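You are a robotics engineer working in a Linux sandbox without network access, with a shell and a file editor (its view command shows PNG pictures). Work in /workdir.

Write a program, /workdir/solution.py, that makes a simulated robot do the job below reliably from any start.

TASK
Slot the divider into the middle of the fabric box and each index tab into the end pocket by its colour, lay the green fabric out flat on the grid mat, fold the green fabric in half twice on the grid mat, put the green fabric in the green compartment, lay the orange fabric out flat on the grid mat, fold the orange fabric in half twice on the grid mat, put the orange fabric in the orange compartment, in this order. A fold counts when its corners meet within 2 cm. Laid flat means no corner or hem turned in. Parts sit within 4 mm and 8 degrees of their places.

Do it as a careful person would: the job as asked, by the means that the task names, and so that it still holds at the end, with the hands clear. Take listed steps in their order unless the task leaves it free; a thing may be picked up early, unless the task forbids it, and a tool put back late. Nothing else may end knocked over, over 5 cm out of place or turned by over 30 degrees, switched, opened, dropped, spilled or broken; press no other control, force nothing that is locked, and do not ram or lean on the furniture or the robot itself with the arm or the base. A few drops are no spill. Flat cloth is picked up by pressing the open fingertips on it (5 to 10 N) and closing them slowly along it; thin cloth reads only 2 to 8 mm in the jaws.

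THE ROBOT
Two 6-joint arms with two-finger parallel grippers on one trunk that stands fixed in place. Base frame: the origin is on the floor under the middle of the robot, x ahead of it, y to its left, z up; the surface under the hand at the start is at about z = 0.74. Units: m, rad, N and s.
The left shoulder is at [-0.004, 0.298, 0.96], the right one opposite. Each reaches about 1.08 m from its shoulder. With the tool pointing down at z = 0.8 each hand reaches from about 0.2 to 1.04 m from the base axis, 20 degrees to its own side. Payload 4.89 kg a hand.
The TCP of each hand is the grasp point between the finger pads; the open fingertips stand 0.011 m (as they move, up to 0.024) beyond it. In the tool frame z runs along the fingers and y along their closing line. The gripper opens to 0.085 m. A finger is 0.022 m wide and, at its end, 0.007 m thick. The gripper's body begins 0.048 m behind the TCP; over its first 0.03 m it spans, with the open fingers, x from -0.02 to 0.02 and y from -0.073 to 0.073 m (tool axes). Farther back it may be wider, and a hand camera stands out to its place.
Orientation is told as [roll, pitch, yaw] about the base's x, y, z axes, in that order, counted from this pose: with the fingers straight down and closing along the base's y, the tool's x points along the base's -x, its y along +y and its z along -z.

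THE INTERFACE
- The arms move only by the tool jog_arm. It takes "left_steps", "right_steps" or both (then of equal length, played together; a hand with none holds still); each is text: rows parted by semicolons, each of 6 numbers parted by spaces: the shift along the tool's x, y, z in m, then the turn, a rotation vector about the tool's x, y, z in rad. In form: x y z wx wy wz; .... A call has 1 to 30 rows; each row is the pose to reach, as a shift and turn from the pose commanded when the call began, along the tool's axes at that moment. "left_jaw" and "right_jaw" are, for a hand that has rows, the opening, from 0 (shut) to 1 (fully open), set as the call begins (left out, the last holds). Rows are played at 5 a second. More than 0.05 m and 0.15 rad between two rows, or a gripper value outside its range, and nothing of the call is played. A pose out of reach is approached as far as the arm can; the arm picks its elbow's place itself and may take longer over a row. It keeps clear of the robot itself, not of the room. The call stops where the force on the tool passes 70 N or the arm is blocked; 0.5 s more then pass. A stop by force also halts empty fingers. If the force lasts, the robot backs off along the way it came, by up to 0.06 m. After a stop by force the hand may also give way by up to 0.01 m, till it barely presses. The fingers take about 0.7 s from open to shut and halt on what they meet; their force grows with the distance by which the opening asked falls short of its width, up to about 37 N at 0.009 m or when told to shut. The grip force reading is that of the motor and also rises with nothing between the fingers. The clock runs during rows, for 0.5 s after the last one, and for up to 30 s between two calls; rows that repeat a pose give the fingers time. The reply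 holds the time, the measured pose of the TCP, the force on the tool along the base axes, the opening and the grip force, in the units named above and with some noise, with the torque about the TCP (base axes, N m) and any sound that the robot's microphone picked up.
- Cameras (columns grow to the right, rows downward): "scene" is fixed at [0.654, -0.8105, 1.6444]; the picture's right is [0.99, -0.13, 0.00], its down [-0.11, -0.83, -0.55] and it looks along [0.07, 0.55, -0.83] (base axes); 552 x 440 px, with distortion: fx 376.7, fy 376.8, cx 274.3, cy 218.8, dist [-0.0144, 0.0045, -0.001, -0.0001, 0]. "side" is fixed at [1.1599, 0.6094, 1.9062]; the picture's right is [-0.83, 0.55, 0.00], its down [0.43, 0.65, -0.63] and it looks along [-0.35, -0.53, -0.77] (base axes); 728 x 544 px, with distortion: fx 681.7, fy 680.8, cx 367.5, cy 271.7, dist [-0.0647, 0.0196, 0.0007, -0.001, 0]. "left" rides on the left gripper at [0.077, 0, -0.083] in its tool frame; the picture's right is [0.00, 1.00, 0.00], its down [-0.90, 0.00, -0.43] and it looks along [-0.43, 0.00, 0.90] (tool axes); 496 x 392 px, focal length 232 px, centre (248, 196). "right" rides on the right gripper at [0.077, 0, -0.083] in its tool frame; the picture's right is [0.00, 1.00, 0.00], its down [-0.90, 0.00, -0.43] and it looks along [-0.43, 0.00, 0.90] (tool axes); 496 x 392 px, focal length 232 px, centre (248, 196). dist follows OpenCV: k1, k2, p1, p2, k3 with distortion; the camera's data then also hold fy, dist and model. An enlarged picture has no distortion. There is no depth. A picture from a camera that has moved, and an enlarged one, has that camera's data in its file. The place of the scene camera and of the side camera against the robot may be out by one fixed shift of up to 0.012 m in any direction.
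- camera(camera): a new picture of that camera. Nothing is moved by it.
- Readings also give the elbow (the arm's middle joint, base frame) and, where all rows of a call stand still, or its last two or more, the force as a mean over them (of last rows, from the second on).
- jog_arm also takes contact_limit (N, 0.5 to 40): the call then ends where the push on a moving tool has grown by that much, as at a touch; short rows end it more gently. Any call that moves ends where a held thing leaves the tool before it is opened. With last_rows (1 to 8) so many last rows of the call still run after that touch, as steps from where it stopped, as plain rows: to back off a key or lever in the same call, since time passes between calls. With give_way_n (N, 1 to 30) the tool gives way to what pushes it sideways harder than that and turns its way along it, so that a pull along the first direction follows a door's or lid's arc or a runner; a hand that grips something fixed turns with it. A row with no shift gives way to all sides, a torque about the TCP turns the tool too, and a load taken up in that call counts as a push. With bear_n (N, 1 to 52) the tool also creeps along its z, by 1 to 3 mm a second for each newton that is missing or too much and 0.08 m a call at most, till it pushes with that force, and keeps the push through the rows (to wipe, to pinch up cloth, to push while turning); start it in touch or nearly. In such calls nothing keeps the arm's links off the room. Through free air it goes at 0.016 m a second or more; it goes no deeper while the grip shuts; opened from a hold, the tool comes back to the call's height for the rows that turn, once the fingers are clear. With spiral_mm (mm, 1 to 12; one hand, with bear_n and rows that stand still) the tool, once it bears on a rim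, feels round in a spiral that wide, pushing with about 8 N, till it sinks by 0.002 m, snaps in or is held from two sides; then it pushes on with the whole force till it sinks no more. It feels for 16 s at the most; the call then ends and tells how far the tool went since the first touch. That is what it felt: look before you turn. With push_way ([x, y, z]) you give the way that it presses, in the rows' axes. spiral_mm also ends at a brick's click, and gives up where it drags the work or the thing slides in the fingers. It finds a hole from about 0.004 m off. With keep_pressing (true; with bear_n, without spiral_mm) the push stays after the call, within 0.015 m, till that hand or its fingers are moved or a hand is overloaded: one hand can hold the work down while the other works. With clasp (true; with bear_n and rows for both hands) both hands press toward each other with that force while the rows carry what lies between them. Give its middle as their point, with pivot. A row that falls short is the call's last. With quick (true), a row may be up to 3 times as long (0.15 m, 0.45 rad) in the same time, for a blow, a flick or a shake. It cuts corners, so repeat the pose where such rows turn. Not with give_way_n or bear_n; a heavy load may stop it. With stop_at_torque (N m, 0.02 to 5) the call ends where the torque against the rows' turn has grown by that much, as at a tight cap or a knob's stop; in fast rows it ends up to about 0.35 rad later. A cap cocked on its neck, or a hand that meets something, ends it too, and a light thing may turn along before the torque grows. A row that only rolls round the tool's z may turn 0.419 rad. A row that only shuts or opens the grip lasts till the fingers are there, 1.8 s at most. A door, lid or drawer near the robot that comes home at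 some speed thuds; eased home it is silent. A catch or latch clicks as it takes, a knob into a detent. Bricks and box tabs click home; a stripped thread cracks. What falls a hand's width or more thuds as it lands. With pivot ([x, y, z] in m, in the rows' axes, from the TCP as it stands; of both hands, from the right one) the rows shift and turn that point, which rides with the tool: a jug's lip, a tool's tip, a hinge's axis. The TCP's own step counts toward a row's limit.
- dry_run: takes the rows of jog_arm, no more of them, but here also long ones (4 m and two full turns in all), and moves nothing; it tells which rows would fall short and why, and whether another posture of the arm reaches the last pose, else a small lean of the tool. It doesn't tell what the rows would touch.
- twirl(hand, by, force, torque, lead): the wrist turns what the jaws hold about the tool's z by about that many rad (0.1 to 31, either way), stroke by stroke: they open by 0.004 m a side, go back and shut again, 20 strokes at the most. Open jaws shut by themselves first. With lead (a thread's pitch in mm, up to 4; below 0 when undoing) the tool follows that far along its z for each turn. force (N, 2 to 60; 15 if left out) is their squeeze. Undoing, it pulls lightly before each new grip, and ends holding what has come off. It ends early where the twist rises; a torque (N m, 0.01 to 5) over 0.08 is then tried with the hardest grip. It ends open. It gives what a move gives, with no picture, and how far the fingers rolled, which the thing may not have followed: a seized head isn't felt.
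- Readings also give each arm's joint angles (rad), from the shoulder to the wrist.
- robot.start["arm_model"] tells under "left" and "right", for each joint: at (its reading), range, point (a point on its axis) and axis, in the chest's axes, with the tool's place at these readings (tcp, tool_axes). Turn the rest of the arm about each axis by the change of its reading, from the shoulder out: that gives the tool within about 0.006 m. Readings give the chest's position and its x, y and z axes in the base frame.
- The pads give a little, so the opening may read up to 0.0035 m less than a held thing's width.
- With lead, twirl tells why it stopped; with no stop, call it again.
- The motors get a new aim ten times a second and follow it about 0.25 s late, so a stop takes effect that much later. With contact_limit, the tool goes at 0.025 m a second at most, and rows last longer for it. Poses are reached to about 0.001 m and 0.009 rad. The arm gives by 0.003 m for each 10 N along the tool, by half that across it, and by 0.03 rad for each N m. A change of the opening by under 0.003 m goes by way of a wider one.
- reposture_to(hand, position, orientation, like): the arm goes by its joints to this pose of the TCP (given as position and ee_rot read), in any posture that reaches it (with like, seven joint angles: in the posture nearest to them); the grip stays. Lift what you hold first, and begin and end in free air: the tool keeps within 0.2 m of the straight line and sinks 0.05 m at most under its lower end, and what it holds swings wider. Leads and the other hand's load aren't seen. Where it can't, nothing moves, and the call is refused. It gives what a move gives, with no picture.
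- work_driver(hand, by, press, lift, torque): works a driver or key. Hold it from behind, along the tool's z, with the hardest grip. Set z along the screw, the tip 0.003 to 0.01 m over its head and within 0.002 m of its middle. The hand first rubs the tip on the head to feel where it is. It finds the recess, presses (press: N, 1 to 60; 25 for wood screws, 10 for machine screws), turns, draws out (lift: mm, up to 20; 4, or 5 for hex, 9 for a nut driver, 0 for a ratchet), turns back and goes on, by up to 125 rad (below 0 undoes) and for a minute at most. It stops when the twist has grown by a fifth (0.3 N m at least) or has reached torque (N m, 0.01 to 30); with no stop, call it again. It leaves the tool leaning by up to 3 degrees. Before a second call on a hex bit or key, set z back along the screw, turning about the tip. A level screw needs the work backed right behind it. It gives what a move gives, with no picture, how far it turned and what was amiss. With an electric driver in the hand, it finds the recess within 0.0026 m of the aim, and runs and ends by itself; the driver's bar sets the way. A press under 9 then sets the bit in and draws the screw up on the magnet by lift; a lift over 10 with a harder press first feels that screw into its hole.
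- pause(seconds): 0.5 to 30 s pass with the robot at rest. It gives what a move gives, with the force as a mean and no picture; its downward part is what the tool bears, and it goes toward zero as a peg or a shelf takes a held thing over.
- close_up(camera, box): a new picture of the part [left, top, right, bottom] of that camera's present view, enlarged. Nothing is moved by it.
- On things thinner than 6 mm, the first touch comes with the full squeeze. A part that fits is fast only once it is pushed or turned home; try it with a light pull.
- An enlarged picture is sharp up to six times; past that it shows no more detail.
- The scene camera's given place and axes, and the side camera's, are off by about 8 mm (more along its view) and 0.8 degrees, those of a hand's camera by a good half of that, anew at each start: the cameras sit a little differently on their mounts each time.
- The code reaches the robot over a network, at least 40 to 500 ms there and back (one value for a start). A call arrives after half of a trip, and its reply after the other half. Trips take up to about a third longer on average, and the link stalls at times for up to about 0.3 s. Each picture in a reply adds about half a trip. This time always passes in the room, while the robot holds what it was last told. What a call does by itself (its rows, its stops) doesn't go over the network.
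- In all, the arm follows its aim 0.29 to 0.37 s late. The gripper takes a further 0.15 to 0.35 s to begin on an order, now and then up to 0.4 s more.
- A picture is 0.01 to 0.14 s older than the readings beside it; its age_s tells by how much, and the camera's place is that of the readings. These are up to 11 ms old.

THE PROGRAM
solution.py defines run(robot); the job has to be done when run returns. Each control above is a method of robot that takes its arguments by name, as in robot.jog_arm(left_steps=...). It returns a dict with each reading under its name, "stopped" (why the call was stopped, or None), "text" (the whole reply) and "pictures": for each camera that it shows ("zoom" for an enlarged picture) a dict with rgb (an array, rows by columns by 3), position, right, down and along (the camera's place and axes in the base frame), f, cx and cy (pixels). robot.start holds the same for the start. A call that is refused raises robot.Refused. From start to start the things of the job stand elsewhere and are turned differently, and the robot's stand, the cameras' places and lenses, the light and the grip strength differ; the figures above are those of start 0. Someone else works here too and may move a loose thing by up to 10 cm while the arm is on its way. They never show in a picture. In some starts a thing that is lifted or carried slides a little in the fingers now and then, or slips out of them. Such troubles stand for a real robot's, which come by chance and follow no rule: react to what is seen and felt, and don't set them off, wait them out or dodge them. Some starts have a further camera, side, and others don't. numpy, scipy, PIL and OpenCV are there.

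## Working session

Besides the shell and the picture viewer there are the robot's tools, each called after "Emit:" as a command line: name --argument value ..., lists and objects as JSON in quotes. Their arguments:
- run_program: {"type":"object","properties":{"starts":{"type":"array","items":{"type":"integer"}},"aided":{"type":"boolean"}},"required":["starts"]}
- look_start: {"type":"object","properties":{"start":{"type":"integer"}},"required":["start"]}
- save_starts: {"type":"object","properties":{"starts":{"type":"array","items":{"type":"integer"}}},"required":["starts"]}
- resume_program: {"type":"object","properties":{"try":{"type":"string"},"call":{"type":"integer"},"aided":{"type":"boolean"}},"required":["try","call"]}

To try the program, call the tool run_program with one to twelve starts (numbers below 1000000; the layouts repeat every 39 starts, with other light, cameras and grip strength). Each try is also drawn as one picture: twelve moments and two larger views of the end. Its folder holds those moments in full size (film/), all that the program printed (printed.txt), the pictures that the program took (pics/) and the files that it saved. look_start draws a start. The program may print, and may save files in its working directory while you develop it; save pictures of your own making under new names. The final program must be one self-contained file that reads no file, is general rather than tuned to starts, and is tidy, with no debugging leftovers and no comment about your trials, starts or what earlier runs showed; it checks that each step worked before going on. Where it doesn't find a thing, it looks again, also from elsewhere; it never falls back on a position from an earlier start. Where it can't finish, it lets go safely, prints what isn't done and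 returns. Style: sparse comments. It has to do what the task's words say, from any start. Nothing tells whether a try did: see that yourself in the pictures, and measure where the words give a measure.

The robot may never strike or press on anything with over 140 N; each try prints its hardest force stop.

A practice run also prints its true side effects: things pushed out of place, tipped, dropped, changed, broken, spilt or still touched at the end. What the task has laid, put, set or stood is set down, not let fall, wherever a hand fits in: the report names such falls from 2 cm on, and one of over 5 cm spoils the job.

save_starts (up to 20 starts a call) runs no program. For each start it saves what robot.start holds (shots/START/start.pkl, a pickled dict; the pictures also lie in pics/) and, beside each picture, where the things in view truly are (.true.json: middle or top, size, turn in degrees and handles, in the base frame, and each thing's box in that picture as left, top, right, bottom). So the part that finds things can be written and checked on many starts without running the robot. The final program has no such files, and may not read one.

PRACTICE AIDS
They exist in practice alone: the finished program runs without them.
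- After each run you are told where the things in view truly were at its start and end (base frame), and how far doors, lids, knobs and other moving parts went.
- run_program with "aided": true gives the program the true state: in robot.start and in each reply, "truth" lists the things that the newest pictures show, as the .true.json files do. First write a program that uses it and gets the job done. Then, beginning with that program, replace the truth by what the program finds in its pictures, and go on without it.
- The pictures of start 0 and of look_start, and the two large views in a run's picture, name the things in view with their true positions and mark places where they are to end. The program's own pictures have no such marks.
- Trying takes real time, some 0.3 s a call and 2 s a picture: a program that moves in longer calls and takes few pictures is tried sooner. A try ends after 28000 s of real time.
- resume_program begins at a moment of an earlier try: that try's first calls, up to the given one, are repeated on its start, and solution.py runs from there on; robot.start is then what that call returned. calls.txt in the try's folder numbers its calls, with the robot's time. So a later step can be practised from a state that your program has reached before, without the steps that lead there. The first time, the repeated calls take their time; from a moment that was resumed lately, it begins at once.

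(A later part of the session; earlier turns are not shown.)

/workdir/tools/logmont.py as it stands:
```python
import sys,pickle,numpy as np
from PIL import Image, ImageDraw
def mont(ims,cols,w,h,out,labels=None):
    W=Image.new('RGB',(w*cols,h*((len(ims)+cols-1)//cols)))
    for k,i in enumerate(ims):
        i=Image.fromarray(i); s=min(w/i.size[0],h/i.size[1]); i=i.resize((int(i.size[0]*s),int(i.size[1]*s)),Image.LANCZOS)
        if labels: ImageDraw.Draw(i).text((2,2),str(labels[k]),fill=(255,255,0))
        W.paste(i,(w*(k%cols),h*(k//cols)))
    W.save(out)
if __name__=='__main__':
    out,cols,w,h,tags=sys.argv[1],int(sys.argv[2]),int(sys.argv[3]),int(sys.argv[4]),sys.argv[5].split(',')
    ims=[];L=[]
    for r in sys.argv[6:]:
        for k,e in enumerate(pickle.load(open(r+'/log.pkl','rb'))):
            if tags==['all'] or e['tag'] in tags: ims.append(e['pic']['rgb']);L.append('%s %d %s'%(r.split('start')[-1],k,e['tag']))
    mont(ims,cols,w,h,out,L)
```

```bash
cd /workdir && cat src/30_cloth.py
```

```text
# ---------------------------------------------------------------- seeing the fabrics

SIDE = 0.245
DEPTH = 0.032
MARGIN = 0.02
EDGE = 0.011


def dyed(view, colour):
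    red, blue, bright = view.tones()
    if colour == 'green':
        return (red < -0.13) & (blue < -0.06) & (bright > 12)
    return (red > 0.22) & (blue < -0.08) & (blue > -1.55 * red) & (bright > 12)


def cloth_mask(view, colour, near, allowed=True):
    """The fabric's pixels: its dyed squares or stripes, and the pale threads among them."""
    mm = view.scale(near) / 1000
    core = morph(dyed(view, colour) & allowed, cv2.MORPH_OPEN, 0.6 * mm)
    fringe = morph(core, cv2.MORPH_DILATE, 5.5 * mm)
    bluish = view.tones()[1] > 0.11
    around = [cv2.GaussianBlur((m & ~fringe).astype(np.float32), (0, 0), 4 * mm) for m in (bluish, ~bluish)]
    mask = morph(core, cv2.MORPH_CLOSE, 6 * mm) | (fringe & (around[0] > 4 * around[1]))
    return morph(mask & ~bluish, cv2.MORPH_CLOSE, 1.2 * mm)


def fit_line(points):
    """A point on the line through most of the points, and its direction in their order."""
    x, y, px, py = cv2.fitLine(points[:, :2].astype(np.float32) * 1000, cv2.DIST_HUBER, 1.0, 0.01, 0.01).ravel()
    along = np.array([x, y, 0.0])
    return np.array([px / 1000, py / 1000, points[0, 2]]), along * np.sign(along @ (points[-1] - points[0]))


def crossing(first, second):
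    (p, a), (q, b) = first, second
    return p + a * np.cross(q - p, b)[2] / np.cross(a, b)[2]


class Corner:
    """Where two hems meet, or would meet if the tip were not turned in."""

    def __init__(self, tip, inward, index, missing=0.0, merit=0.0):
        self.tip, self.inward, self.index, self.missing, self.merit = tip, inward, index, missing, merit

    def side(self, sense):
        """The direction of the hem that leaves the corner in this sense round the outline."""
        return turn(-sense * np.pi / 4 * UP) @ self.inward


Spot = collections.namedtuple('Spot', 'point closing bulk index merit corner')
Flaw = collections.namedtuple('Flaw', 'size foot outward astride')


class Cloth:
    """A fabric as it lies in one picture: its outline, hems and corners."""

    def __init__(self, view, colour, near, half=0.27, free=None):
        self.chart = chart = Chart(near, (half, half), 0.001)
        mask = chart.draw(view, cloth_mask(view, colour, near)) > 0.5
        patches = blobs(mask if free is None else mask & free(chart.points), 400)
        if not patches:
            raise Trouble('the %s fabric is not in view' % colour)
        self.mask = ndimage.binary_fill_holes(patches[0])
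        self.area = self.mask.sum() * chart.step ** 2
        self.middle = chart.points[self.mask].mean(0)
        edge = outline(self.mask)[::-1]
        run = np.r_[0, np.cumsum(np.linalg.norm(np.diff(edge, axis=0), axis=1))]
        edge = np.column_stack([np.interp(np.arange(run[-1]), run, c) for c in edge.T])
        self.edge = chart.place(ndimage.gaussian_filter1d(edge, 1.0, axis=0, mode='wrap'))
        self.seen = view.inside(view.project(self.edge), 3) & (np.abs(self.edge - near).max(1) < half - 0.004)
        self.read_weave(view)
        self.corners = self.find_corners()

    def read_weave(self, view):
        """Marks the stretches of the outline that run with the pattern, as hems do and most folds do not."""
        ink = self.chart.draw(view, np.log(view.rgb[..., 2] + 4.0))
        self.ink = ink = cv2.GaussianBlur(ink, (0, 0), 1.0) - cv2.GaussianBlur(ink, (0, 0), 6.0)
        slope = (cv2.Sobel(ink, -1, 1, 0) + 1j * cv2.Sobel(ink, -1, 0, 1)) * morph(self.mask, cv2.MORPH_ERODE, 3)
        weave = np.abs(slope) ** 2 * np.exp(4j * np.angle(slope))
        cells = self.chart.cell(self.edge)
        local = sum(k * sample(cv2.GaussianBlur(part, (0, 0), 6), cells) for k, part in ((1, weave.real), (1j, weave.imag)))
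        along = np.roll(self.edge, -7, 0) - np.roll(self.edge, 7, 0)
        slant = np.abs(wrap(np.arctan2(along[:, 1], along[:, 0]) - np.angle(local) / 4, np.pi / 2))
        self.hem = (slant < 0.25) & self.seen
        self.grain = np.angle(weave.sum()) / 4

    def evenness(self, tip, first, second):
        """How much of the pattern inside a corner is explained by threads along its two hems."""
        steps = np.arange(0.0, 0.032, 0.001)
        patch = sample(self.ink, self.chart.cell(tip + steps[:, None, None] * first + steps[:, None] * second))
        return float((patch.mean(0).var() + patch.mean(1).var()) / (patch.var() + 1e-6))

    def stretch(self, first, last):
        return np.arange(first, last) % len(self.edge)

    def find_corners(self):
        along = np.roll(self.edge, -8, 0) - np.roll(self.edge, 8, 0)
        before, after = np.roll(along, 22, 0), np.roll(along, -22, 0)
        self.bend = bend = np.arctan2(np.cross(before, after)[:, 2], (before * after).sum(1))
        found = []
        for i in np.flatnonzero((bend > 0.7) & self.seen)[::3]:
            for gap, length in ((4, 24), (6, 44), (16, 40), (28, 40)):
                sides = self.stretch(i - gap - length, i - gap), self.stretch(i + gap, i + gap + length)
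                hem = min(self.hem[side].mean() for side in sides)
                if hem < 0.6:
                    continue
                lines = [fit_line(self.edge[side]) for side in sides]
                if np.cross(lines[0][1], lines[1][1])[2] < 0.92:
                    continue
                tip, inward = crossing(*lines), unit(lines[1][1] - lines[0][1])
                ragged = max(np.abs(np.cross(self.edge[side] - p, a)[:, 2]).mean() for side, (p, a) in zip(sides, lines))
                missing = max(((self.edge[self.stretch(i - gap, i + gap)] - tip) @ inward).min(), 0.0)
                even = self.evenness(tip + inward * (0.01 + missing), -lines[0][1], lines[1][1])
                merit = hem * np.sqrt(even) * min(1.0, 0.6 + length / 100) - 150 * ragged - 10 * missing
                found.append(Corner(tip, inward, i, missing, merit))
        corners = []
        for corner in sorted(found, key=lambda c: -c.merit):
            if corner.merit > 0.1 and all(norm(corner.tip - c.tip) > 0.04 for c in corners):
                corners.append(corner)
        return corners

    def spot(self, index):
        """A point of the outline, with the directions along it and into the cloth."""
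        point, along = fit_line(self.edge[self.stretch(index - 14, index + 15)])
        return point, along, np.cross(UP, along)

    def add_relief(self, views, mat):
        """Measures how high the fabric stands over the mat."""
        low, high = self.edge.min(0), self.edge.max(0)
        self.map = Chart(at_height((low + high) / 2, mat.p[2]), (high - low)[:2] / 2 + 0.03, 0.0012)
        height, cost = relief(views, self.map, np.arange(-0.006, 0.0301, 0.0012))
        cloth = sample(morph(self.mask, cv2.MORPH_DILATE, 12), self.chart.cell(self.map.points), 0)
        bare = ~cloth & (np.abs(mat.local(self.map.points)[..., :2]) < MAT / 2 - 0.008).all(-1) & (np.abs(height) < 0.004)
        terms = (self.map.points - self.middle) * [1, 1, 0] + UP
        if bare.sum() > 2000:
            known = terms[bare][::20]
            plane = least_squares(lambda x: np.r_[known @ x - height[bare][::20], 0.3 * x[:2]], np.zeros(3), loss='cauchy', f_scale=0.0004).x
            height -= terms @ plane
        self.height = np.where(cost < 0.3, height, 0.03)

    def under(self, point, closing):
        """The share of the fingertips that would be on the cloth at a pinch, and how high the cloth is there."""
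        patch = point + np.linspace(-0.024, 0.024, 13)[:, None, None] * closing + np.linspace(-0.012, 0.012, 7)[:, None] * np.cross(UP, closing)
        on = sample(self.mask, self.chart.cell(patch), 0)
        heights = sample(self.height, self.map.cell(patch))[on]
        return min(on[:2].mean(), on[-2:].mean()), np.median(heights) if on.any() else 0.0

    def spots(self):
        """Places to pinch; the best take a single layer at a true corner, the next best at a hem or a pointed tip."""
        found = []
        for corner, sense in itertools.product(self.corners, (1, -1)):
            point = corner.tip + corner.side(sense) * (MARGIN + 1.4 * corner.missing) + corner.side(-sense) * DEPTH
            found.append((0.7, Spot(point, corner.side(-sense), corner.inward, corner.index, 0.5 + 0.5 * corner.merit, True)))
        sharpness = np.linalg.norm(np.roll(self.edge, 35, 0) + np.roll(self.edge, -35, 0) - 2 * self.edge, axis=1) / 0.07
        for i in np.flatnonzero((sharpness > 0.72) & (sharpness == ndimage.maximum_filter1d(sharpness, 60, mode='wrap')) & self.seen):
            inward = unit(self.edge[self.stretch(i - 35, i + 36)].mean(0) - self.edge[i])
            if sample(self.mask, self.chart.cell(self.edge[i] + 0.02 * inward[None]), 0)[0]:
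                found.append((0.2, Spot(self.edge[i] + 0.028 * inward, inward, inward, i, 0.7, True)))
                found.append((0.0, Spot(self.edge[i] + 0.018 * inward, np.cross(UP, inward), inward, i, 0.65, True)))
        for i in range(0, len(self.edge), 12):
            point, along, inward = self.spot(i)
            near = self.stretch(i - 20, i + 21)
            straight = np.abs((self.edge[near] - point) @ inward).max() < 0.004
            merit = 0.25 + 0.35 * self.hem[near].mean() * straight
            if self.seen[near].all():
                found.append((0.7, Spot(point + DEPTH * inward, inward, inward, i, merit, False)))
                if straight:
                    found.append((0.7, Spot(point + EDGE * inward, along, inward, i, merit - 0.1, False)))
        spots = []
        for least, spot in found:
            cover, height = self.under(spot.point, spot.closing)
            if cover >= least:
                spots.append(spot._replace(merit=spot.merit * np.interp(height, [0.003, 0.005, 0.009, 0.02], [1, 0.85, 0.55, 0.25])))
        return spots

    def share_hem(self, first, second):
        """Whether one straight hem runs between two spots."""
        count = len(self.edge)
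        start, end = min((first.index, second.index), (second.index, first.index), key=lambda ends: (ends[1] - ends[0]) % count)
        length = (end - start) % count
        return 60 < length < 1100 * norm(self.edge[end] - self.edge[start]) and self.hem[self.stretch(start, start + length)].mean() > 0.55

    def quad(self):
        """The corners of the four straight sides that fit the outline, and how far it strays from them."""
        points = cv2.boxPoints(cv2.minAreaRect(self.edge[:, :2].astype(np.float32)))
        points = np.column_stack([points, np.full(4, self.edge[0, 2])])
        lines = []
        for a, b in zip(points, np.roll(points, -1, 0)):
            off = np.abs(np.cross(self.edge - a, unit(b - a))[:, 2])
            share = (self.edge - a) @ (b - a) / norm(b - a) ** 2
            side = self.edge[(off < 0.035) & (np.abs(share - 0.5) < 0.4)]
            lines.append(fit_line(side if len(side) > 20 else np.array([a, b])))
        points = np.array([crossing(a, b) for a, b in zip(lines, lines[1:] + lines[:1])])
        stray = np.min([np.abs(np.cross(self.edge - p, along)[:, 2]) for p, along in lines], axis=0).max()
        return points, max(stray, np.linalg.norm(self.edge[:, None] - points, axis=2).min(0).max() - 0.003)

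    def peak(self):
        """How high the cloth stands at the most, specks aside."""
        inside = sample(morph(self.mask, cv2.MORPH_ERODE, 4), self.chart.cell(self.map.points), 0)
        return np.percentile(self.height[inside], 99.5)

    def flaws(self):
        """Ridges and turned-in places near the rim, worst first, each with its inner foot and the way out."""
        corners, found = self.quad()[0], []
        depths, middle = np.arange(0.0, 0.13, 0.002), corners.mean(0)
        for a, b in zip(corners, np.roll(corners, -1, 0)):
            along, out = unit(b - a), np.cross(unit(b - a), UP)
            stations = [(a + along * s, out * np.sign(out @ (a - middle))) for s in np.linspace(0.02, norm(b - a) - 0.02, 7)]
            for k, (point, outward) in enumerate([(a, unit(a - middle))] + stations):
                strip = point - depths[:, None, None] * outward + np.linspace(-0.008, 0.008, 5)[:, None] * np.cross(UP, outward)
                on = sample(self.mask, self.chart.cell(strip), 0)
                heights = (sample(self.height, self.map.cell(strip)) * on).mean(1)
                gap = int(on[:, 2].argmax())
                top = int(heights[:38].argmax())
                first = min(max(top + 4, 2 * gap + 2), 45)
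                rough = np.array([heights[i:i + 8].max() for i in range(first, 52)])
                foot = first + int((np.maximum(rough, 0.004) + 0.0001 * np.arange(len(rough))).argmin())
                size = (heights[top] - 1.5 * max(rough[foot - first] - 0.003, 0)) * (1.0 if k in (1, 7) else 0.8)
                size += (0.7 if k else 1.0) * max(depths[gap] - 0.003, 0)
                rims = [i for i in range(gap + 1, top - 5) if heights[i:i + 4].max() < 0.0045 and on[i:i + 4].all() and foot - i < 28 and heights[top] > 0.006]
                if on[foot:foot + 8].all():
                    found.append(Flaw(size, point - depths[foot] * outward, outward, depths[foot - rims[-1] - 4] if rims else 0.0))
        return sorted(found, key=lambda flaw: -flaw.size)

    def is_square(self):
        short, long, stray = self.misfit(SIDE, SIDE)
        return self.area > 0.046 and short < 0.065 and long < 0.03 and stray < 0.05

    def misfit(self, length, width):
        """How much the shortest side lacks and the longest has in excess, against a rectangle, and how ragged they are."""
        points, stray = self.quad()
        sides = np.linalg.norm(points - np.roll(points, 1, 0), axis=1)
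        excess = sides - np.tile([length, width] if sides[::2].sum() > sides[1::2].sum() else [width, length], 2)
        return -excess.min(), excess.max(), stray

    def roughness(self):
        """By how much the outline and the relief exceed those of a flat square."""
        return np.maximum(np.r_[self.misfit(SIDE, SIDE), self.peak()] - [0.012, 0.018, 0.008, 0.012], 0).sum()

    def is_flat(self):
        return self.seen.all() and self.area > 0.046 and self.roughness() == 0

    def is_folded(self, length, width):
        short, long, stray = self.misfit(length, width)
        return self.seen.all() and short < 0.025 and long < 0.022 and stray < 0.02


class Contents:
    """A fabric in a compartment of its own colour, told from the floor by its pale threads."""

    def __init__(self, view, colour, floor):
        chart = Chart(floor.p + 0.008 * UP, (0.075, 0.075), 0.001, bearing(floor.R[:, 0]))
        red, blue, _ = view.tones()
        threads = chart.draw(view, (np.abs(red) < 0.2) & (np.abs(blue) < 0.15)) > 0.5
        patches = blobs(morph(threads, cv2.MORPH_CLOSE, 10), 1500)
        self.middle = chart.points[patches[0]].mean(0) if patches else None

    def is_neat(self):
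        return self.middle is not None
```

```bash
cd /workdir && sed -n 1,250p src/40_fabric.py
```

```text
# ---------------------------------------------------------------- handling the fabrics

PLEAT = 0.034
HOLDING = 0.00055
DRAW = 0.045
BACK = 0.012
OPENINGS = (0.036, 0.05, 0.059, 0.066, 0.072, 0.077)
ROCK = 0.03
COMPARTMENTS = {'green': (-0.086, 0.0, 0.006), 'orange': (0.086, 0.0, 0.006)}
FOLDED = {1: (SIDE, SIDE / 2), 2: (SIDE / 2, SIDE / 2)}


class Grip:
    """One hand's pinch: the fingers close along 'inward', which points to the bulk of the cloth."""

    def __init__(self, arm, point, inward, side, tilt=0.0):
        self.arm, self.point, self.inward, self.side, self.tilt = arm, point, inward, side, tilt
        self.table, self.roll = point[2], 0.0

    def start(self):
        self.roll = 0.0
        return self.pose(self.point, self.inward)

    def pose(self, point, inward, draw=0.0, spare=1.0):
        """The fingertips at a point, leant out no more than the reach asks; None if that does not help."""
        out, down = self.arm.outward(point), point[2] < self.table + 0.04
        axis = inward * np.sign(np.cross(out, inward)[2]) if down else np.cross(UP, out)
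        for lean in (0.0, 0.08, 0.16, 0.25, 0.35) + (() if down else (0.5, 0.65, 0.8)):
            R = turn(-axis * lean) @ leaning(self.side * inward) @ turn([0.0, self.tilt, 0.0])
            p = point - R @ [-0.009 * np.clip(R[2, 0] / 0.2, -1, 1), 0, FINGERTIP]
            beyond = (0.06 * UP + 0.012 * out if down else 0.025 * out) - draw * inward * (inward @ out < 0)
            q = self.arm.solve(p + spare * beyond, R, any_roll=True)
            if q is not None:
                self.roll += wrap(q[5] - self.roll)
                return p, turn(self.arm.forward(q)[3][5] * (np.clip(self.roll, -2.85, 2.85) - self.roll)) @ R
        return None


class Course:
    """The way on which two hands lift a sheet and lay it down, so that it trails behind them; 'end' is their last place."""

    def __init__(self, grips, end, lead, hang, square, brink=None):
        left, right = (grips[hand].point for hand in HANDS)
        self.span, self.end, self.lead, self.hang, self.brink = norm(left - right), end, lead, hang, brink
        self.start = Frame.flat((left + right) / 2, bearing(left - right) - np.pi / 2)
        self.inwards = {hand: grips[hand].inward @ self.start.R for hand in HANDS}
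        if square:
            self.inwards = {hand: unit(np.round(way * 0.6) + 0.1 * way) for hand, way in self.inwards.items()}

    def station(self, frame):
        left = min(self.span / 2, SIDE / 2 - MARGIN)
        return {hand: (frame.place([0, v, 0]), frame.R @ self.inwards[hand]) for hand, v in zip(HANDS, (left, left - self.span))}

    def before_end(self, *steps):
        return [self.station(self.end.nudged([-self.lead * s, 0, z, 0, 0, 0])) for s, z in steps]

    def rising(self, height):
        shift, swing = self.end.place([-self.lead * 0.6 * self.hang, 0, 0]) - self.start.p, rotvec(self.start.R.T @ self.end.R)
        return [self.station(Frame(self.start.p + s * shift + z * height * UP, self.start.R @ turn(s * swing)))
                for s, z in ((0.1, 0.45), (0.4, 0.8), (0.7, 0.95), (1.0, 1.0))]

    def sinking(self):
        hang = self.hang
        if self.brink:
            return self.before_end((self.brink + 0.04, hang + 0.03), (self.brink + 0.04, 0.08), (self.brink - 0.06, 0.055), (0.03, 0.042))
        return self.before_end((1.15 * hang + 0.035, hang + 0.03), (1.15 * hang + 0.01, hang - 0.01), (0.5 * hang, 0.55 * hang), (0.03, 0.042))

    def landing(self, draw):
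        return [{hand: place + (draw,) for hand, place in self.before_end((-BACK, 0.026))[0].items()}]

    def checkpoints(self, draw=0.0):
        return self.rising(self.hang + 0.06)[:2] + self.sinking()[::3] + self.landing(draw)


class Fabric:
    """Spreads one fabric on the mat, folds it and puts it away."""

    def __init__(self, cell, colour):
        self.cell, self.body, self.eyes, self.mat, self.colour = cell, cell.body, cell.eyes, cell.mat, colour
        self.held, self.left_at = {}, [self.mat.p]
        self.areas, self.ironed, self.turned = [], [], False

    def on_mat(self, u, v, angle=0.0):
        return self.mat.nudged([u, v, 0, 0, 0, angle])

    def tip(self, hand):
        p, R = self.body.pose(hand)
        return p + FINGERTIP * R[:, 2]

    def look_down(self, near, points, slant=0.0):
        pose = self.eyes.aimed('right', near, 0.1 * self.body.arms['right'].outward(near) + slant - UP, 0.42, self.mat.R[:, 1])
        self.body.travel({'right': pose, 'left': self.cell.park('left')}, {hand: FULL_OPEN for hand in HANDS})
        return self.eyes.look('right', points, 0.03)

    def survey(self, near):
        """The fabric from above, with its relief; looks again, and elsewhere, till all of it is in the picture."""
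        for attempt in range(4):
            near = at_height(near, self.mat.p[2])
            view = self.look_down(near, near + rectangle(0.15, 0.17, 0.05)[0] @ self.mat.R.T)
            try:
                cloth = Cloth(view, self.colour, near + 0.002 * UP, free=self.cell.free)
            except Trouble:
                near = self.cell.find_heap(self.colour)
                continue
            if cloth.seen.mean() > 0.98 or attempt >= 2:
                cloth.add_relief([view] + [self.look_down(near, cloth.edge, 0.28 * way) for way in self.mat.R.T[1::-1]], self.mat)
                return cloth
            near = cloth.middle
        raise Trouble('the %s fabric is not in view' % self.colour)

    def rate(self, grips, stations):
        """How well these grips can be taken and carried through the stations; None if they cannot."""
        score, trial = 0.0, {hand: copy.copy(grip) for hand, grip in grips.items()}
        for station in [None] + stations:
            poses = {hand: grip.pose(*station[hand]) if station else grip.start() for hand, grip in trial.items()}
            if None in poses.values() or not all(self.cell.clear(*pose) for pose in poses.values()):
                return None
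            room = self.body.room(poses) if len(poses) == 2 else 1.0
            if room < 0.012:
                return None
            score += min(room, 0.06) - 0.3 * sum(1 + R[2, 2] for _, R in poses.values())
            score -= sum(0.003 * abs(grip.roll) + 0.2 * max(abs(grip.roll) - 2.7, 0) for grip in trial.values())
        return score

    def choose(self, wanted, plan, tilts=(0.0,), floor=0.0):
        """The best grips for a dict of hand: (point, inward), judged there and at the stations that plan(grips) gives."""
        middle = np.mean([point for point, _ in wanted.values()], axis=0)
        for tilt in tilts:
            options = []
            for sides in itertools.product((1, -1), repeat=len(wanted)):
                grips = {}
                for side, (hand, (point, inward)) in zip(sides, wanted.items()):
                    away = -np.sign((point - middle) @ leaning(side * inward)[:, 0])
                    grips[hand] = Grip(self.body.arms[hand], at_height(point, self.mat.p[2] + floor), inward, side, tilt * away)
                score = self.rate(grips, plan(grips))
                if score is not None:
                    options.append((score, grips))
            if options:
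                return max(options, key=lambda option: option[0])[1]
        return None

    def press(self, grips, opening):
        """Presses the open fingertips on the cloth."""
        if grips is None:
            raise Trouble('the %s fabric is out of reach' % self.colour)
        poses = {hand: grip.start() for hand, grip in grips.items()}
        self.body.travel({**{hand: self.cell.park(hand) for hand in HANDS}, **{hand: raised(pose, 0.06) for hand, pose in poses.items()}},
                         dict.fromkeys(grips, opening))
        self.held = dict(grips)
        self.body.sweep({hand: [raised(pose, 0.004)] for hand, pose in poses.items()}, 0.12)
        self.body.stay(grips, 4, bear_n=7)

    def pinch(self, grips):
        """Closes the pressed fingers along the cloth and lifts a little; puts it back if a hand is empty."""
        body = self.body
        self.press(grips, PLEAT)
        body.stay(grips, 5, 0.0, bear_n=7)
        note('closed', *['%.1f' % (1000 * body.width(h)) for h in grips])
        poses = {hand: body.pose(hand) for hand in grips}
        if self.holds():
            body.sweep({hand: [raised(pose, 0.025)] for hand, pose in poses.items()}, 0.1)
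        if not self.holds():
            body.sweep({hand: [raised(pose, 0.003)] for hand, pose in poses.items()}, 0.1)
            self.part(0.05)
            raise Trouble('the pinch missed the %s fabric' % self.colour)

    def holds(self):
        return all(self.body.width(hand) > HOLDING for hand in self.held)

    def check_hold(self):
        if not self.holds():
            raise Trouble('the %s fabric is not in the fingers' % self.colour)

    def carry(self, stations, speed=0.2, **options):
        """Takes the held points through stations, each a dict of hand: (point, inward)."""
        routes = {hand: [grip.pose(*s[hand]) or grip.pose(*s[hand], spare=0.0) for s in stations] for hand, grip in self.held.items()}
        if any(pose is None for route in routes.values() for pose in route):
            raise Trouble('the way with the %s fabric is out of reach' % self.colour)
        stopped = self.body.sweep(routes, speed, **options)
        for hand, grip in self.held.items():
            grip.point, grip.inward = stations[-1][hand][:2]
        self.check_hold()
        if stopped:
            raise Trouble(stopped)

    def part(self, widest, draw=0.6, spread=0.0):
        """Opens the pressed fingers step by step while the hands draw outward, so that the inner fingers push nothing back."""
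        body = self.body
        body.stay(self.held, 3, bear_n=10)
        middle = np.mean([self.tip(hand) for hand in self.held], axis=0)
        for opening in OPENINGS:
            step = opening - max(body.jaws[hand] for hand in self.held)
            if step < 0.004 or opening > widest:
                continue
            paths = {}
            for hand, grip in self.held.items():
                p, R = body.pose(hand)
                shift = -draw * step * grip.side * level(R[:, 1]) + spread * level(self.tip(hand) - middle)
                shift *= body.arms[hand].solve(p + shift, R, 0.05) is not None and self.cell.clear(p + shift, R, opening)
                paths[hand] = [(p + s * shift, R) for s in (0.1, 0.45, 0.8, 1.0)]
            body.play(paths, dict.fromkeys(paths, opening), bear_n=10)
        self.let_go(body.jaws[next(iter(self.held))], 0)

    def land(self, way):
        """Sets the held edge down so that it points ahead, and stretches the pleats out."""
        body = self.body
        body.sweep({hand: [(body.pose(hand)[0] - way * BACK - 0.023 * UP, body.pose(hand)[1])] for hand in self.held}, 0.1)
        self.part(0.073, 0.75, 0.0015)

    def smooth(self, flaw):
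        """Pins the cloth inside a flaw with one finger and sweeps the flaw out with the other."""
        body, opening = self.body, flaw.astride
        point = flaw.foot + flaw.outward * (opening / 2 if opening else -0.007)
        for hand in ('right', 'left'):
            grips = self.choose({hand: (point, -flaw.outward)}, lambda _: [{hand: (at_height(point, self.mat.p[2]) + 0.04 * flaw.outward, -flaw.outward)}])
            if grips:
                p, R = grips[hand].start()
                tip, rock = p + FINGERTIP * R[:, 2], turn(np.cross(flaw.outward, UP) * (0.0 if opening else ROCK))
                pose = tip + rock @ (p - tip), rock @ R
                body.travel({**{h: self.cell.park(h) for h in HANDS}, hand: raised(pose, 0.05)}, {hand: opening})
                self.held = grips
                body.sweep({hand: [raised(pose, 0.004)]}, 0.12)
                self.part(opening + 0.04 if opening else FULL_OPEN)
                return [(point, point + flaw.outward * opening / 2, point + 0.077 * flaw.outward, bool(opening))]
        return []

    def shift(self, cloth, swing):
        """Slides the fabric to the middle of the mat under the pressed fingertips, and turns it on the way."""
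        middle, closing = cloth.quad()[0].mean(0), turn(-swing / 2 * UP) @ self.mat.R[:, 1]
        shift = at_height(self.mat.place([-0.005, 0, 0]) - middle, 0.0)
        way = lambda _: [{'right': (middle + s * shift, turn(s * swing * UP) @ closing)} for s in (0.5, 1.0)]
        note('shift', (shift @ self.mat.R).round(3), '%.2f' % swing)
        self.press(self.choose({'right': (middle, closing)}, way), 0.06)
        p, R = self.body.pose('right')
        steps = eased(3 + int(max(norm(shift) / 0.008, abs(swing) / 0.08)))
        self.body.play({'right': [(p + s * shift, turn(s * swing * UP) @ R) for s in steps]}, bear_n=7)
        self.let_go(0.06, 0)

    def overhang(self, cloth):
        return (np.abs(self.mat.local(cloth.edge)[:, :2]) - MAT / 2).max()

    def iron(self, cloth):
        done = []
        for flaw in cloth.flaws():
            if len(done) < 3 and (flaw.size > 0.008 or not done) and all(norm(flaw.foot - stroke[0]) > 0.07 for stroke in done):
                note('flaw', self.mat.local(flaw.foot)[:2].round(2), '%.0f %.0f' % (1000 * flaw.size, 1000 * flaw.astride))
                done += self.smooth(flaw)
        mark(done, 'strokes')
```

```bash
cd /workdir && sed -n 250,480p src/40_fabric.py
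```

```text
        mark(done, 'strokes')

    def let_go(self, opening=0.03, rows=3):
        body = self.body
        if rows:
            body.stay(self.held, rows, opening)
        poses = {hand: body.pose(hand) for hand in self.held}
        body.sweep({hand: [(p - 0.06 * R[:, 2], R)] for hand, (p, R) in poses.items()}, 0.15, {hand: opening for hand in poses})
        self.left_at, self.held = [self.tip(hand) for hand in self.held], {}

    def set_down(self):
        """Lays whatever is still held on the mat and opens the fingers."""
        body = self.body
        empty = [hand for hand in self.held if not HOLDING < body.width(hand) < 0.02]
        self.left_at = [self.tip(hand) for hand in self.held] or self.left_at
        self.held = {hand: grip for hand, grip in self.held.items() if hand not in empty}
        if empty:
            body.sweep({hand: [raised(body.pose(hand), 0.05)] for hand in empty}, jaws={hand: PLEAT for hand in empty})
        if not self.held:
            return
        if len(self.held) == 1:
            body.travel({hand: self.cell.park(hand) for hand in HANDS if hand not in self.held})
        middle = np.mean([self.tip(hand) for hand in self.held], axis=0)
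        goals = self.mat.place([[-0.08, 0.08, max(middle[2] - self.mat.p[2], 0.05)], [-0.08, -0.04 * (len(self.held) == 1), 0.012]])
        body.sweep({hand: [(body.pose(hand)[0] + goal - middle, body.pose(hand)[1]) for goal in goals] for hand in self.held}, 0.15)
        self.let_go()

    def tauten(self, most):
        """Draws the hands apart till the cloth pulls; gives how far they have parted."""
        p, R = self.body.pose('right')
        away = level(self.tip('right') - self.tip('left'))
        self.body.play({'right': [(p + away * s, R) for s in np.arange(0.004, max(most, 0.01), 0.004)]}, contact_limit=2.0)
        self.check_hold()
        note('taut %.3f %.3f %.1f' % (norm(self.tip('right') - self.tip('left')), norm(self.body.pose('right')[0] - p), (self.body.force('left') - self.body.force('right')) @ away / 2))
        return (self.body.pose('right')[0] - p) @ away

    def lay_out(self, grips, course):
        """Hangs the fabric from both hands, taut, and lays it down."""
        self.pinch(grips)
        course.span -= 0.008
        self.carry(course.rising(0.3), ease=True)
        course.span += self.tauten(0.35 - course.span) - 0.005
        self.carry(course.sinking()[:1], ease=True)
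        self.carry(course.sinking()[1:] + course.landing(DRAW), 0.14)
        self.land(course.lead * course.end.R[:, 0])

    def hang_out(self, spots):
        """Hangs the fabric from the right hand by its best spot, and trails it across the mat."""
        station = lambda u, v, z: {'right': (self.mat.place([u, v, z]), self.mat.R[:, 1])}
        for spot in sorted(spots, key=lambda spot: -spot.merit):
            grips = self.choose({'right': (spot.point, spot.closing)}, lambda _: [station(-0.05, -0.1, 0.0)])
            if grips:
                break
        note('hang', self.mat.local(spot.point)[:2].round(2), '%.2f' % spot.merit, spot.corner)
        mark([(spot.point, spot.closing)])
        self.pinch(grips)
        grip = self.held['right']
        self.carry([{'right': (grip.point + 0.25 * UP, grip.inward)}, station(-0.05, 0.0, 0.38)], ease=True)
        self.carry([station(-0.06, 0.17, 0.34)], ease=True)
        self.carry([station(-0.06, 0.16, 0.28), station(-0.05, -0.06, 0.06), station(-0.05, -0.11, 0.026)], 0.15)
        self.land(-self.mat.R[:, 1])

    def plan_lay(self, cloth, spots):
        """The grips and the course for the most promising pair of spots that the hands can take."""
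        arm, pairs = self.body.arms['left'], []
        squareness = np.interp(cloth.area, [0.03, 0.05], [0.3, 1.0])
        for left in spots:
            if Grip(arm, left.point, left.closing, 1).start() is None:
                continue
            for right in spots:
                span, line = norm(left.point - right.point), unit(left.point - right.point)
                if span < 0.105 or line @ self.mat.R[:, 1] < -0.15:
                    continue
                ahead = np.array([line[1], -line[0], 0.0])
                side = np.sign((left.bulk + right.bulk + 10 * (cloth.middle - left.point)) @ ahead) or 1.0
                beyond = ((left.point - cloth.edge[::10]) @ ahead * side).max()
                aligned = min(spot.bulk @ unit(side * ahead - sign * line * spot.corner) for spot, sign in ((left, 1), (right, -1)))
                shared = beyond < 0.05 and max(cloth.share_hem(left, right), squareness * (aligned > 0.9))
                score = left.merit + right.merit + min(span, 0.22) * (2.0 + 2.0 * shared) - 0.3 * (span > 0.27)
                score += 0.08 * shared * sum(abs(spot.closing @ line) < 0.5 for spot in (left, right))
                score += 0.15 * (side < 0 and cloth.area > 0.046)
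                pairs.append((score - 6 * squareness * max(beyond - 0.04, 0), left, right, shared > 0, -side if beyond < 0.06 else -1.0))
        tried = []
        for score, left, right, shared, lead in sorted(pairs, key=lambda pair: -pair[0]):
            points, line = np.array([left.point, right.point]), unit(left.point - right.point)
            if sum(np.abs(points - other).max() < 0.03 for other in tried) >= 4:
                continue
            if len(tried) > 60:
                break
            tried.append(points)
            span = norm(points[0] - points[1])
            aside = shared * (left.corner - right.corner) * max(SIDE / 2 - MARGIN - span / 2, 0)
            end = (self.on_mat(0.0, 0.0, 0.08) if lead < 0 else self.on_mat(-0.015, 0.015, 0.18)).nudged([lead * (SIDE / 2 - DEPTH - 0.03), aside, 0, 0, 0, 0])
            brink = self.mat.local(end.p)[0] + self.cell.brink + 0.03 if lead > 0 and self.cell.brink else None
            course = lambda grips: Course(grips, end, lead, SIDE - (DEPTH + PLEAT / 2 if shared else DEPTH), shared, brink)
            wanted = {hand: (spot.point, spot.closing * np.sign(spot.closing @ (spot.bulk - 0.3 * sign * line)))
                      for hand, spot, sign in zip(HANDS, (left, right), (1, -1))}
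            grips = self.choose(wanted, lambda grips: course(grips).checkpoints(0.6 * DRAW), (0.0, 0.2, 0.38))
            if grips:
                note('pair', '%.2f/%.2f n%d' % (score, max(p[0] for p in pairs), len(tried)), 'hem' * bool(shared), lead, 't%.1f' % abs(grips['left'].tilt),
                     *['%s%s%.2f' % (self.mat.local(s.point)[:2].round(2), 'C' if s.corner else 'd' if s.closing is s.bulk else 'e', s.merit) for s in (left, right)])
                mark([(s.point, s.closing) for s in (left, right)])
                return grips, course(grips)
        return None

    def swing_for(self, cloth):
        """The least turn that squares the fabric with the mat and brings its worst flaw, if any, to the near side."""
        corners = cloth.quad()[0]
        askew = wrap(bearing(corners[1] - corners[0]) - bearing(self.mat.R[:, 0]), np.pi / 2)
        swings = sorted(np.arange(-2, 3) * np.pi / 2 - askew, key=abs)
        for flaw in [] if cloth.is_flat() else cloth.flaws()[:1]:
            swings = [swing for swing in swings if turn(swing * UP) @ level(flaw.foot - corners.mean(0)) @ self.mat.R[:, 0] < -0.3]
        return swings[0]

    def spread(self, cloth):
        """One step toward a fabric that lies flat on the mat."""
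        if cloth.is_flat():
            return self.shift(cloth, self.swing_for(cloth))
        if cloth.is_square():
            if len(self.ironed) < 4 and all(cloth.roughness() < max(0.85 * before, 0.004) for before in self.ironed[-1:]):
                self.ironed.append(cloth.roughness())
                return self.iron(cloth)
            if not self.turned and abs(self.swing_for(cloth)) > 0.3:
                self.ironed, self.turned = [0.0] * 4, True
                return self.shift(cloth, self.swing_for(cloth))
        used = lambda spot: any(norm(spot.point - point) < 0.05 for point in self.left_at)
        spots = [spot._replace(merit=spot.merit - 0.1 * used(spot) + self.cell.chance.uniform(0, 0.05)) for spot in cloth.spots()]
        self.areas, self.ironed, self.turned = self.areas + [cloth.area] if cloth.area < 0.047 else [], [], False
        plan = self.plan_lay(cloth, spots) if (np.diff(self.areas) < 0.003).sum() < 3 else None
        if plan:
            return self.lay_out(*plan)
        self.areas = []
        return self.hang_out(spots)

    def halve(self, cloth, hands, end, lead):
        """Lifts the fabric by its middle line, so that the halves hang together, and lays them down as one."""
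        corners = cloth.quad()[0]
        sides = [corners[k + 1] - corners[k] + corners[k - 2] - corners[k - 1] for k in (0, 1)]
        along, across = (side / 2 for side in sorted(sides, key=lambda side: -abs(side @ end.R[:, 0])))
        inward, across = unit(along) * np.sign(along @ end.R[:, 0]), across * np.sign(across @ end.R[:, 1])
        hang, reach = (norm(along) - PLEAT) / 2, (norm(across) / 2 - 0.014) * (len(hands) - 1)
        lanes = dict(zip(hands, (reach, -reach)))
        points = {hand: corners.mean(0) + v * unit(across) for hand, v in lanes.items()}
        stations = [{hand: (end.place([lead * (hang / 2 - PLEAT / 4 - s), 1.012 * v, z]), end.R[:, 0]) for hand, v in lanes.items()}
                    for s, z in ((1.15 * hang + 0.035, hang + 0.03), (1.15 * hang + 0.01, hang - 0.01), (0.5 * hang, 0.55 * hang), (0.03, 0.042), (0.0, 0.006))]
        grips = self.choose({hand: (point, inward) for hand, point in points.items()}, lambda _: stations[::4], (0.0, 0.2))
        mark([(point, inward) for point in points.values()])
        self.pinch(grips)
        self.carry([{hand: (grip.point + (hang + 0.025) * UP, inward) for hand, grip in grips.items()}], 0.12)
        self.carry(stations[:1], ease=True)
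        self.carry(stations[1:], 0.1)
        self.let_go()

    def floor(self):
        """The floor of the fabric's compartment, with its second axis pointing away from the mat."""
        box = self.cell.box
        away = -box.R[:, 1] * np.sign(box.local(self.mat.p)[1])
        return Frame.flat(box.place(COMPARTMENTS[self.colour]), bearing(away) - np.pi / 2)

    def fold(self, cloth, folds):
        """The first fold takes both hands; the second leaves the packet before its compartment, with the crease toward it."""
        if folds == 0:
            return self.halve(cloth, HANDS, self.on_mat(-0.02, 0.0, 0.1), -1)
        return self.halve(cloth, ['right'], self.on_mat(np.clip(self.mat.local(self.floor().p)[0], -0.07, 0.06), 0.02, np.pi / 2), 1)

    def stow(self, packet):
        """Takes the packet by its last fold and draws it over the wall onto the floor of its compartment."""
        self.cell.find_box([self.eyes.look('right')])
        floor, corners = self.floor(), packet.quad()[0]
        sides = (corners + np.roll(corners, 1, 0)) / 2
        spine = max(sides, key=lambda point: point @ floor.R[:, 1])
        inward = unit(sides.mean(0) - spine)
        stations = [{'left': (floor.place([0, s, z]), -floor.R[:, 1])}
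                    for s, z in ((-0.14, 0.085), (-0.11, 0.1), (-0.06, 0.1), (0.0, 0.055), (0.03, 0.022), (0.044, 0.008))]
        mark([(spine + 0.012 * inward, inward)])
        self.pinch(self.choose({'left': (spine + 0.012 * inward, inward)}, lambda _: stations[1:2]))
        self.carry(stations[:3], 0.1)
        self.carry(stations[3:], 0.08)
        self.let_go(0.022)

    def look_in(self):
        """What lies in the compartment."""
        floor = self.floor()
        return Contents(self.cell.view_of(floor.p, 0.0, 0.12, 0.36, size=0.14), self.colour, floor)

    def fetch_back(self, point):
        """Lifts the fabric out of its compartment by a point and trails it across the mat."""
        floor, station = self.floor(), lambda u, v, z: {'left': (self.mat.place([u, v, z]), -self.mat.R[:, 1])}
        point = floor.place(np.clip(floor.local(point), -0.04, 0.04))
        self.pinch(self.choose({'left': (point, -floor.R[:, 1])}, lambda _: [station(-0.04, 0.08, 0.0)], floor=0.006))
        self.carry([{'left': (point + 0.25 * UP, -floor.R[:, 1])}, station(-0.04, -0.06, 0.26)], ease=True)
        self.carry([station(-0.04, -0.06, 0.16), station(-0.04, 0.04, 0.05), station(-0.04, 0.08, 0.012)], 0.15)
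        self.let_go()

    def tried(self, step, *arguments):
        """Whether a step went through; if not, the fabric is set down."""
        try:
            step(*arguments)
            return True
        except Trouble as trouble:
            note('TROUBLE', trouble)
            self.set_down()
            return False

    def put_away(self):
        """Spreads, folds and stows the fabric; how it is seen to lie decides each next step."""
        near, folds = self.cell.find_heap(self.colour), 0
        for _ in range(80):
            cloth = self.survey(near)
            report(self, cloth, folds)
            folds = folds if folds and cloth.is_folded(*FOLDED[folds]) else 0
            if folds == 2:
                self.tried(self.stow, cloth)
                for _ in range(3):
                    contents = self.look_in()
                    report(self, contents, 3)
                    if contents.is_neat():
                        return
                    if contents.middle is None or self.tried(self.fetch_back, contents.middle):
                        break
                folds *= contents.middle is None
            elif folds or cloth.is_flat() and self.overhang(cloth) < 0.004:
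                folds += self.tried(self.fold, cloth, folds)
            else:
                self.tried(self.spread, cloth)
            near = self.mat.place([-0.015, 0.0, 0.0]) if self.mat.local(self.left_at[0])[1] > -0.2 else cloth.middle
        raise Trouble('the %s fabric does not come to lie as it should' % self.colour)
```

```bash
cd /workdir && grep -h -B1 -A1 "shift" runs/024_start*/notes.txt | cut -c1-170 | head -80; cat tools/lib.py; cat tools/seq3.py; cat tools/folds.py
```

```text
[201 459 #46] cloth 0.0565 [11. -5. 23.  7.] [239. 243. 243. 204. 339. 317.  10.] 
[201 459 #46] shift [-0.02  -0.036  0.   ] 1.04
[212 483 #49] cloth 0.0565 [ 9. -4. 20.  7.] [203. 240. 240. 243. 317. 338.  10.] 
--
[271 621 #59] cloth 0.0553 [19. -2. 21.  8.] [235. 241. 229. 213. 334. 314.  11.] 
[271 621 #59] shift [-0.059 -0.056  0.   ] 1.39
[282 643 #62] cloth 0.0560 [14. -2. 21.  9.] [213. 231. 241. 231. 313. 334.  12.] 
--
[353 808 #74] cloth 0.0571 [16.  2. 23.  8.] [234. 242. 236. 212. 338. 314.   9.] 
[353 808 #74] shift [0.001 0.015 0.   ] 1.56
[364 831 #77] cloth 0.0566 [17.  2. 24.  9.] [210. 233. 240. 236. 313. 335.  10.] 
--
[527 940 #96] cloth 0.0578 [15.  0. 15.  6.] [244. 210. 244. 242. 317. 346.   7.] 
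[527 940 #96] shift [0.005 0.026 0.   ] -2.18
[538 960 #99] cloth 0.0574 [15.  0. 16.  6.] [210. 239. 242. 242. 344. 315.   7.] 
--
[214 358 #44] cloth 0.0576 [11. -2.  6.  7.] [240. 244. 231. 243. 344. 333.   8.] FLAT
[214 358 #44] shift [-0.005 -0.033  0.   ] -0.37
[225 372 #47] cloth 0.0581 [ 9. -1.  6.  6.] [240. 245. 234. 243. 345. 335.   7.] FLAT
--
[391 679 #78] cloth 0.0562 [12. -2.  5. 10.] [241. 238. 237. 237. 349. 324.   9.] FLAT
[391 679 #78] shift [0.039 0.009 0.   ] 0.03
[402 695 #81] cloth 0.0573 [ 8. -5.  3.  6.] [241. 239. 240. 237. 351. 325.   8.] FLAT
--
[205 380 #46] cloth 0.0575 [10. -2.  8.  8.] [239. 241. 235. 241. 343. 334.  10.] FLAT
[205 380 #46] shift [-0.036 -0.029  0.   ] -0.21
[216 396 #49] cloth 0.0576 [ 6. -5.  7.  8.] [243. 240. 232. 240. 342. 333.  11.] FLAT
--
[325 612 #68] cloth 0.0579 [10.  1. 13.  7.] [236. 241. 242. 233. 331. 342.  11.] 
[325 612 #68] shift [-0.047 -0.032  0.   ] 1.60
[336 630 #71] cloth 0.0578 [11. -0.  8.  7.] [235. 236. 233. 242. 341. 327.  10.] 
--
[168 312 #39] cloth 0.0576 [10. -3.  5.  6.] [240. 242. 237. 242. 344. 335.   7.] FLAT
[168 312 #39] shift [-0.018 -0.019  0.   ] -0.30
[179 327 #42] cloth 0.0573 [11. -1.  6.  6.] [234. 242. 238. 243. 341. 336.   9.] FLAT
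--
[231 436 #57] cloth 0.0570 [11.  0.  6.  8.] [239. 233. 242. 237. 336. 337.   8.] FLAT
[231 436 #57] shift [0.031 0.002 0.   ] -0.18
[242 451 #60] cloth 0.0566 [17.  1.  6.  9.] [240. 229. 241. 239. 333. 338.  11.] 
[242 451 #60] shift [0.003 0.    0.   ] -1.57
[253 470 #63] cloth 0.0563 [19.  1.  6.  9.] [227. 241. 239. 239. 335. 334.   9.] 
--
[311 576 #73] cloth 0.0586 [12.  1.  4.  8.] [233. 243. 244. 239. 342. 336.   9.] FLAT
[311 576 #73] shift [-0.019 -0.001  0.   ] -0.32
[322 591 #76] cloth 0.0584 [11. -1.  3.  7.] [233. 242. 244. 239. 340. 338.   9.] FLAT
--
[185 344 #43] cloth 0.0581 [ 9. -0.  8.  6.] [240. 243. 233. 240. 336. 339.   9.] FLAT
[185 344 #43] shift [ 0.019 -0.003  0.   ] -0.34
[196 361 #46] cloth 0.0580 [10. -3.  9.  6.] [240. 245. 231. 240. 336. 339.   9.] 
--
[252 516 #60] cloth 0.0556 [17. -3. 11. 31.] [235. 230. 231. 223. 334. 313.  37.] 
[252 516 #60] shift [-0.037 -0.02   0.   ] 1.66
[263 535 #63] cloth 0.0550 [19. -2. 10. 10.] [235. 233. 226. 238. 327. 332.  11.] 
--
[174 313 #38] cloth 0.0577 [11.  0.  7.  7.] [237. 241. 232. 240. 340. 332.  14.] FLAT
[174 313 #38] shift [-0.007 -0.039  0.   ] -0.37
[185 328 #41] cloth 0.0579 [ 8. -1.  9.  7.] [237. 243. 233. 240. 342. 332.  14.] 
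--
[344 596 #68] cloth 0.0586 [ 7.  0. 10.  6.] [239. 237. 245. 232. 339. 335.   7.] 
[344 596 #68] shift [-0.006 -0.02   0.   ] 1.45
[355 614 #71] cloth 0.0581 [11. -1. 10.  7.] [231. 241. 234. 242. 334. 336.  10.] 
--
[194 401 #45] cloth 0.0536 [33. -2. 10. 14.] [234. 245. 235. 193. 344. 294.  18.] 
[194 401 #45] shift [-0.025 -0.017  0.   ] 1.18
[205 422 #48] cloth 0.0542 [23. -4. 13. 14.] [214. 232. 237. 218. 294. 340.  17.] 
--
[350 731 #70] cloth 0.0580 [11. -1.  5.  9.] [240. 243. 240. 238. 344. 335.  10.] FLAT
[350 731 #70] shift [-0.032 -0.014  0.   ] -0.33
[361 751 #73] cloth 0.0580 [12. -1.  5.  8.] [240. 240. 238. 239. 344. 332.   9.] FLAT
--
[296 583 #60] cloth 0.0550 [14.  2. 44.  6.] [216. 253. 167. 236. 277. 339.   8.] 
[296 583 #60] shift [-0.014 -0.013  0.   ] -1.83
[307 605 #63] cloth 0.0547 [13.  2. 43.  7.] [253. 167. 237. 215. 339. 277.   8.] 
--
[424 806 #77] cloth 0.0564 [13. -6.  4.  9.] [237. 237. 243. 242. 332. 346.  10.] 
[424 806 #77] shift [-0.052 -0.054  0.   ] 1.41
[435 823 #80] cloth 0.0567 [13. -5.  4. 10.] [240. 240. 234. 240. 345. 329.  12.] 
import glob,sys,pickle,os
sys.path.insert(0,'/workdir/tools')
from logmont import mont
for f in sorted(glob.glob('/workdir/src/[0-9]*.py')): exec(compile(open(f).read(),f,'exec'))
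np.set_printoptions(precision=4,suppress=True,linewidth=200)
def start(s): return pickle.load(open(f'/workdir/shots/{s}/start.pkl','rb'))
def log(r): return pickle.load(open(glob.glob(f'/workdir/runs/{r}')[0]+'/log.pkl','rb'))
def thing(tr,name):
    for t in tr or []:
        if t["name"]==name: return t
def asview(e):
    v=View.__new__(View); v.__dict__.update(e['view']); v.known={}
    if 'tool' in e['view']: v.tool=Frame(*e['view']['tool'])
    return v
def draw_mask(v,m,c=(255,255,0)):
    im=v.rgb.copy() if isinstance(v,View) else v
    cv2.drawContours(im,cv2.findContours(m.astype(np.uint8),cv2.RETR_LIST,cv2.CHAIN_APPROX_NONE)[0],-1,c,1); return im
MATF=Frame.flat([.725,-.226,.742],np.radians(-9))
def draw_cloth(v,c,crop=True):
    px=v.project(c.chart.points).astype(np.float32); im=cv2.remap(v.rgb,px,None,cv2.INTER_LINEAR)
    for p,h in zip(c.chart.cell(c.edge),c.hem): cv2.circle(im,tuple(int(round(x)) for x in p),0,(255,255,0) if h else (255,0,255),-1)
    for k in c.corners:
        a,b=(tuple(int(x) for x in c.chart.cell(q)) for q in (k.tip,k.tip+0.03*k.inward)); cv2.line(im,a,b,(255,0,0),2)
    for h in c.hems():
        idx=(h.corner.index+h.sense*np.arange(15,int(h.length*1000),6))%len(c.edge)
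        for i in idx:
            p,a,n=c.spot(i); cv2.circle(im,tuple(int(x) for x in c.chart.cell(p+n*(0.008 if h.sense>0 else 0.012))),1,(0,255,255) if h.end else (255,255,255),-1)
        a,b=(tuple(int(x) for x in c.chart.cell(q)) for q in (h.corner.tip,h.corner.tip+0.02*h.corner.side(h.sense))); cv2.line(im,a,b,(0,0,255) if h.sense>0 else (0,0,0),2)
    im=im[::-1].copy()
    for k in c.corners:
        x,y=c.chart.cell(k.tip+0.04*k.inward); cv2.putText(im,'%.2f/%d'%(k.merit,k.missing*1000),(int(x)-30,im.shape[0]-int(y)),0,0.45,(255,255,255),2); cv2.putText(im,'%.2f/%d'%(k.merit,k.missing*1000),(int(x)-30,im.shape[0]-int(y)),0,0.45,(0,0,0),1)
    if crop:
        x,y=c.chart.cell(c.middle); y=im.shape[0]-y; r=190
        im=cv2.getRectSubPix(im,(2*r,2*r),(float(x),float(y)))
    return im
def colour_of(v):
    ch=Chart(MATF.p,(.13,.13),.003); return max(('green','orange'),key=lambda c:ch.draw(v,dyed(v,c)).sum())
from lib import *
import re
# seq3.py run size out colour starts... : spreading steps with the action taken
run,size,out,colour=sys.argv[1],int(sys.argv[2]),sys.argv[3],sys.argv[4]
MT=Frame.flat([.725,-.226,.74],np.radians(-9)); ims=[];L=[]; n=1920//size
for s in sys.argv[5:]:
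    lg=log(f'{run}_start{s}'); N=open(f'/workdir/runs/{run}_start{s}/notes.txt').read().split('\n'); row=[]
    for k,e in enumerate(lg):
        if e.get('folds')!=0 or e['colour']!=colour: continue
        v=asview(e); t=thing(e['truth'],colour+' fabric'); c=MT.local(t['centre'])
        ch=Chart(at_height(MT.p if norm(c[:2])<.15 else t['centre'],.742),(.2,.2),.0015,np.radians(-9))
        im=cv2.remap(v.rgb,v.project(ch.points).astype(np.float32),None,cv2.INTER_LINEAR)
        im=np.clip(im*(170/max(np.percentile(im,85),60)),0,255).astype(np.uint8)
        for p,d in e.get('grips',[]):
            w=np.cross(UP,d)*.011
            for sg in(1,-1): cv2.line(im,*(tuple(int(x) for x in ch.cell(p+sg*d*.02+t*w)) for t in(1,-1)),(255,0,255),3)
        for a,b,d,inw in e.get('strokes',[]):
            P=lambda p:tuple(int(x) for x in ch.cell(p)); cl=(255,0,0) if inw else (255,255,0)
            cv2.arrowedLine(im,P(b),P(d),cl,2); cv2.circle(im,P(a),3,cl,-1)
        T=' '.join(l for l in N if '#%d]'%(k+3) in l); a=''
        m=re.search(r'pair \S+ \S+ (hem)? (\S+) t(\S+)',T)
        if m: a=('H' if m[1] else 'P')+('+' if float(m[2])>0 else '-')
        for w,x in(('hang','hang'),('shift','shift'),('flaw','iron'),('TROUBLE',' MISS'),('FLAT',' FLAT')): a+=x*(w in T)
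        row.append((im[::-1],'%s/%d %s'%(s,k,a)))
    row+=[(np.zeros((9,9,3),np.uint8),'')]*(-len(row)%n); ims+=[x[0] for x in row]; L+=[x[1] for x in row]
mont(ims,n,size,size,out,L)
from lib import *
# folds.py run out size starts... : each fold sequence (flat, strip, packet, stowed)
run,out,size=sys.argv[1],sys.argv[2],int(sys.argv[3])
MT=Frame.flat([.725,-.226,.74],np.radians(-9)); ims=[];L=[]
def pic(e,centre,half):
    v=asview(e); ch=Chart(at_height(centre,.745),(half,half),.0006,np.radians(-9))
    im=cv2.remap(v.rgb,v.project(ch.points).astype(np.float32),None,cv2.INTER_LINEAR)
    im=np.clip(im*(170/max(np.percentile(im,85),60)),0,255).astype(np.uint8)
    for p,d in e.get('grips',[]):
        w=np.cross(UP,d)*.011
        for sg in(1,-1): cv2.line(im,*(tuple(int(x) for x in ch.cell(p+sg*d*.02+t*w)) for t in(1,-1)),(255,0,255),3)
    return im[::-1]
for s in sys.argv[4:]:
    lg=log(f'{run}_start{s}'); sv=[(k,e) for k,e in enumerate(lg) if 'folds' in e or 'floor' in e]
    for i,(k,e) in enumerate(sv):
        if 'floor' in e or not (e['folds']==1 and i+1<len(sv) and sv[i+1][1].get('folds') in(2,3)): continue
        for j in range(3):
            if i+j<len(sv) and (j<2 or 'floor' in sv[i+j][1]):
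                k,e=sv[i+j]; t=thing(e['truth'],e['colour']+' fabric')
                ims.append(pic(e,np.array(t['centre']),.14 if j==0 else .11)); L.append('%s/%d'%(s,k))
            else: ims.append(np.zeros((9,9,3),np.uint8)); L.append('')
mont(ims,1920//size//3*3,size,size,out,L)
```

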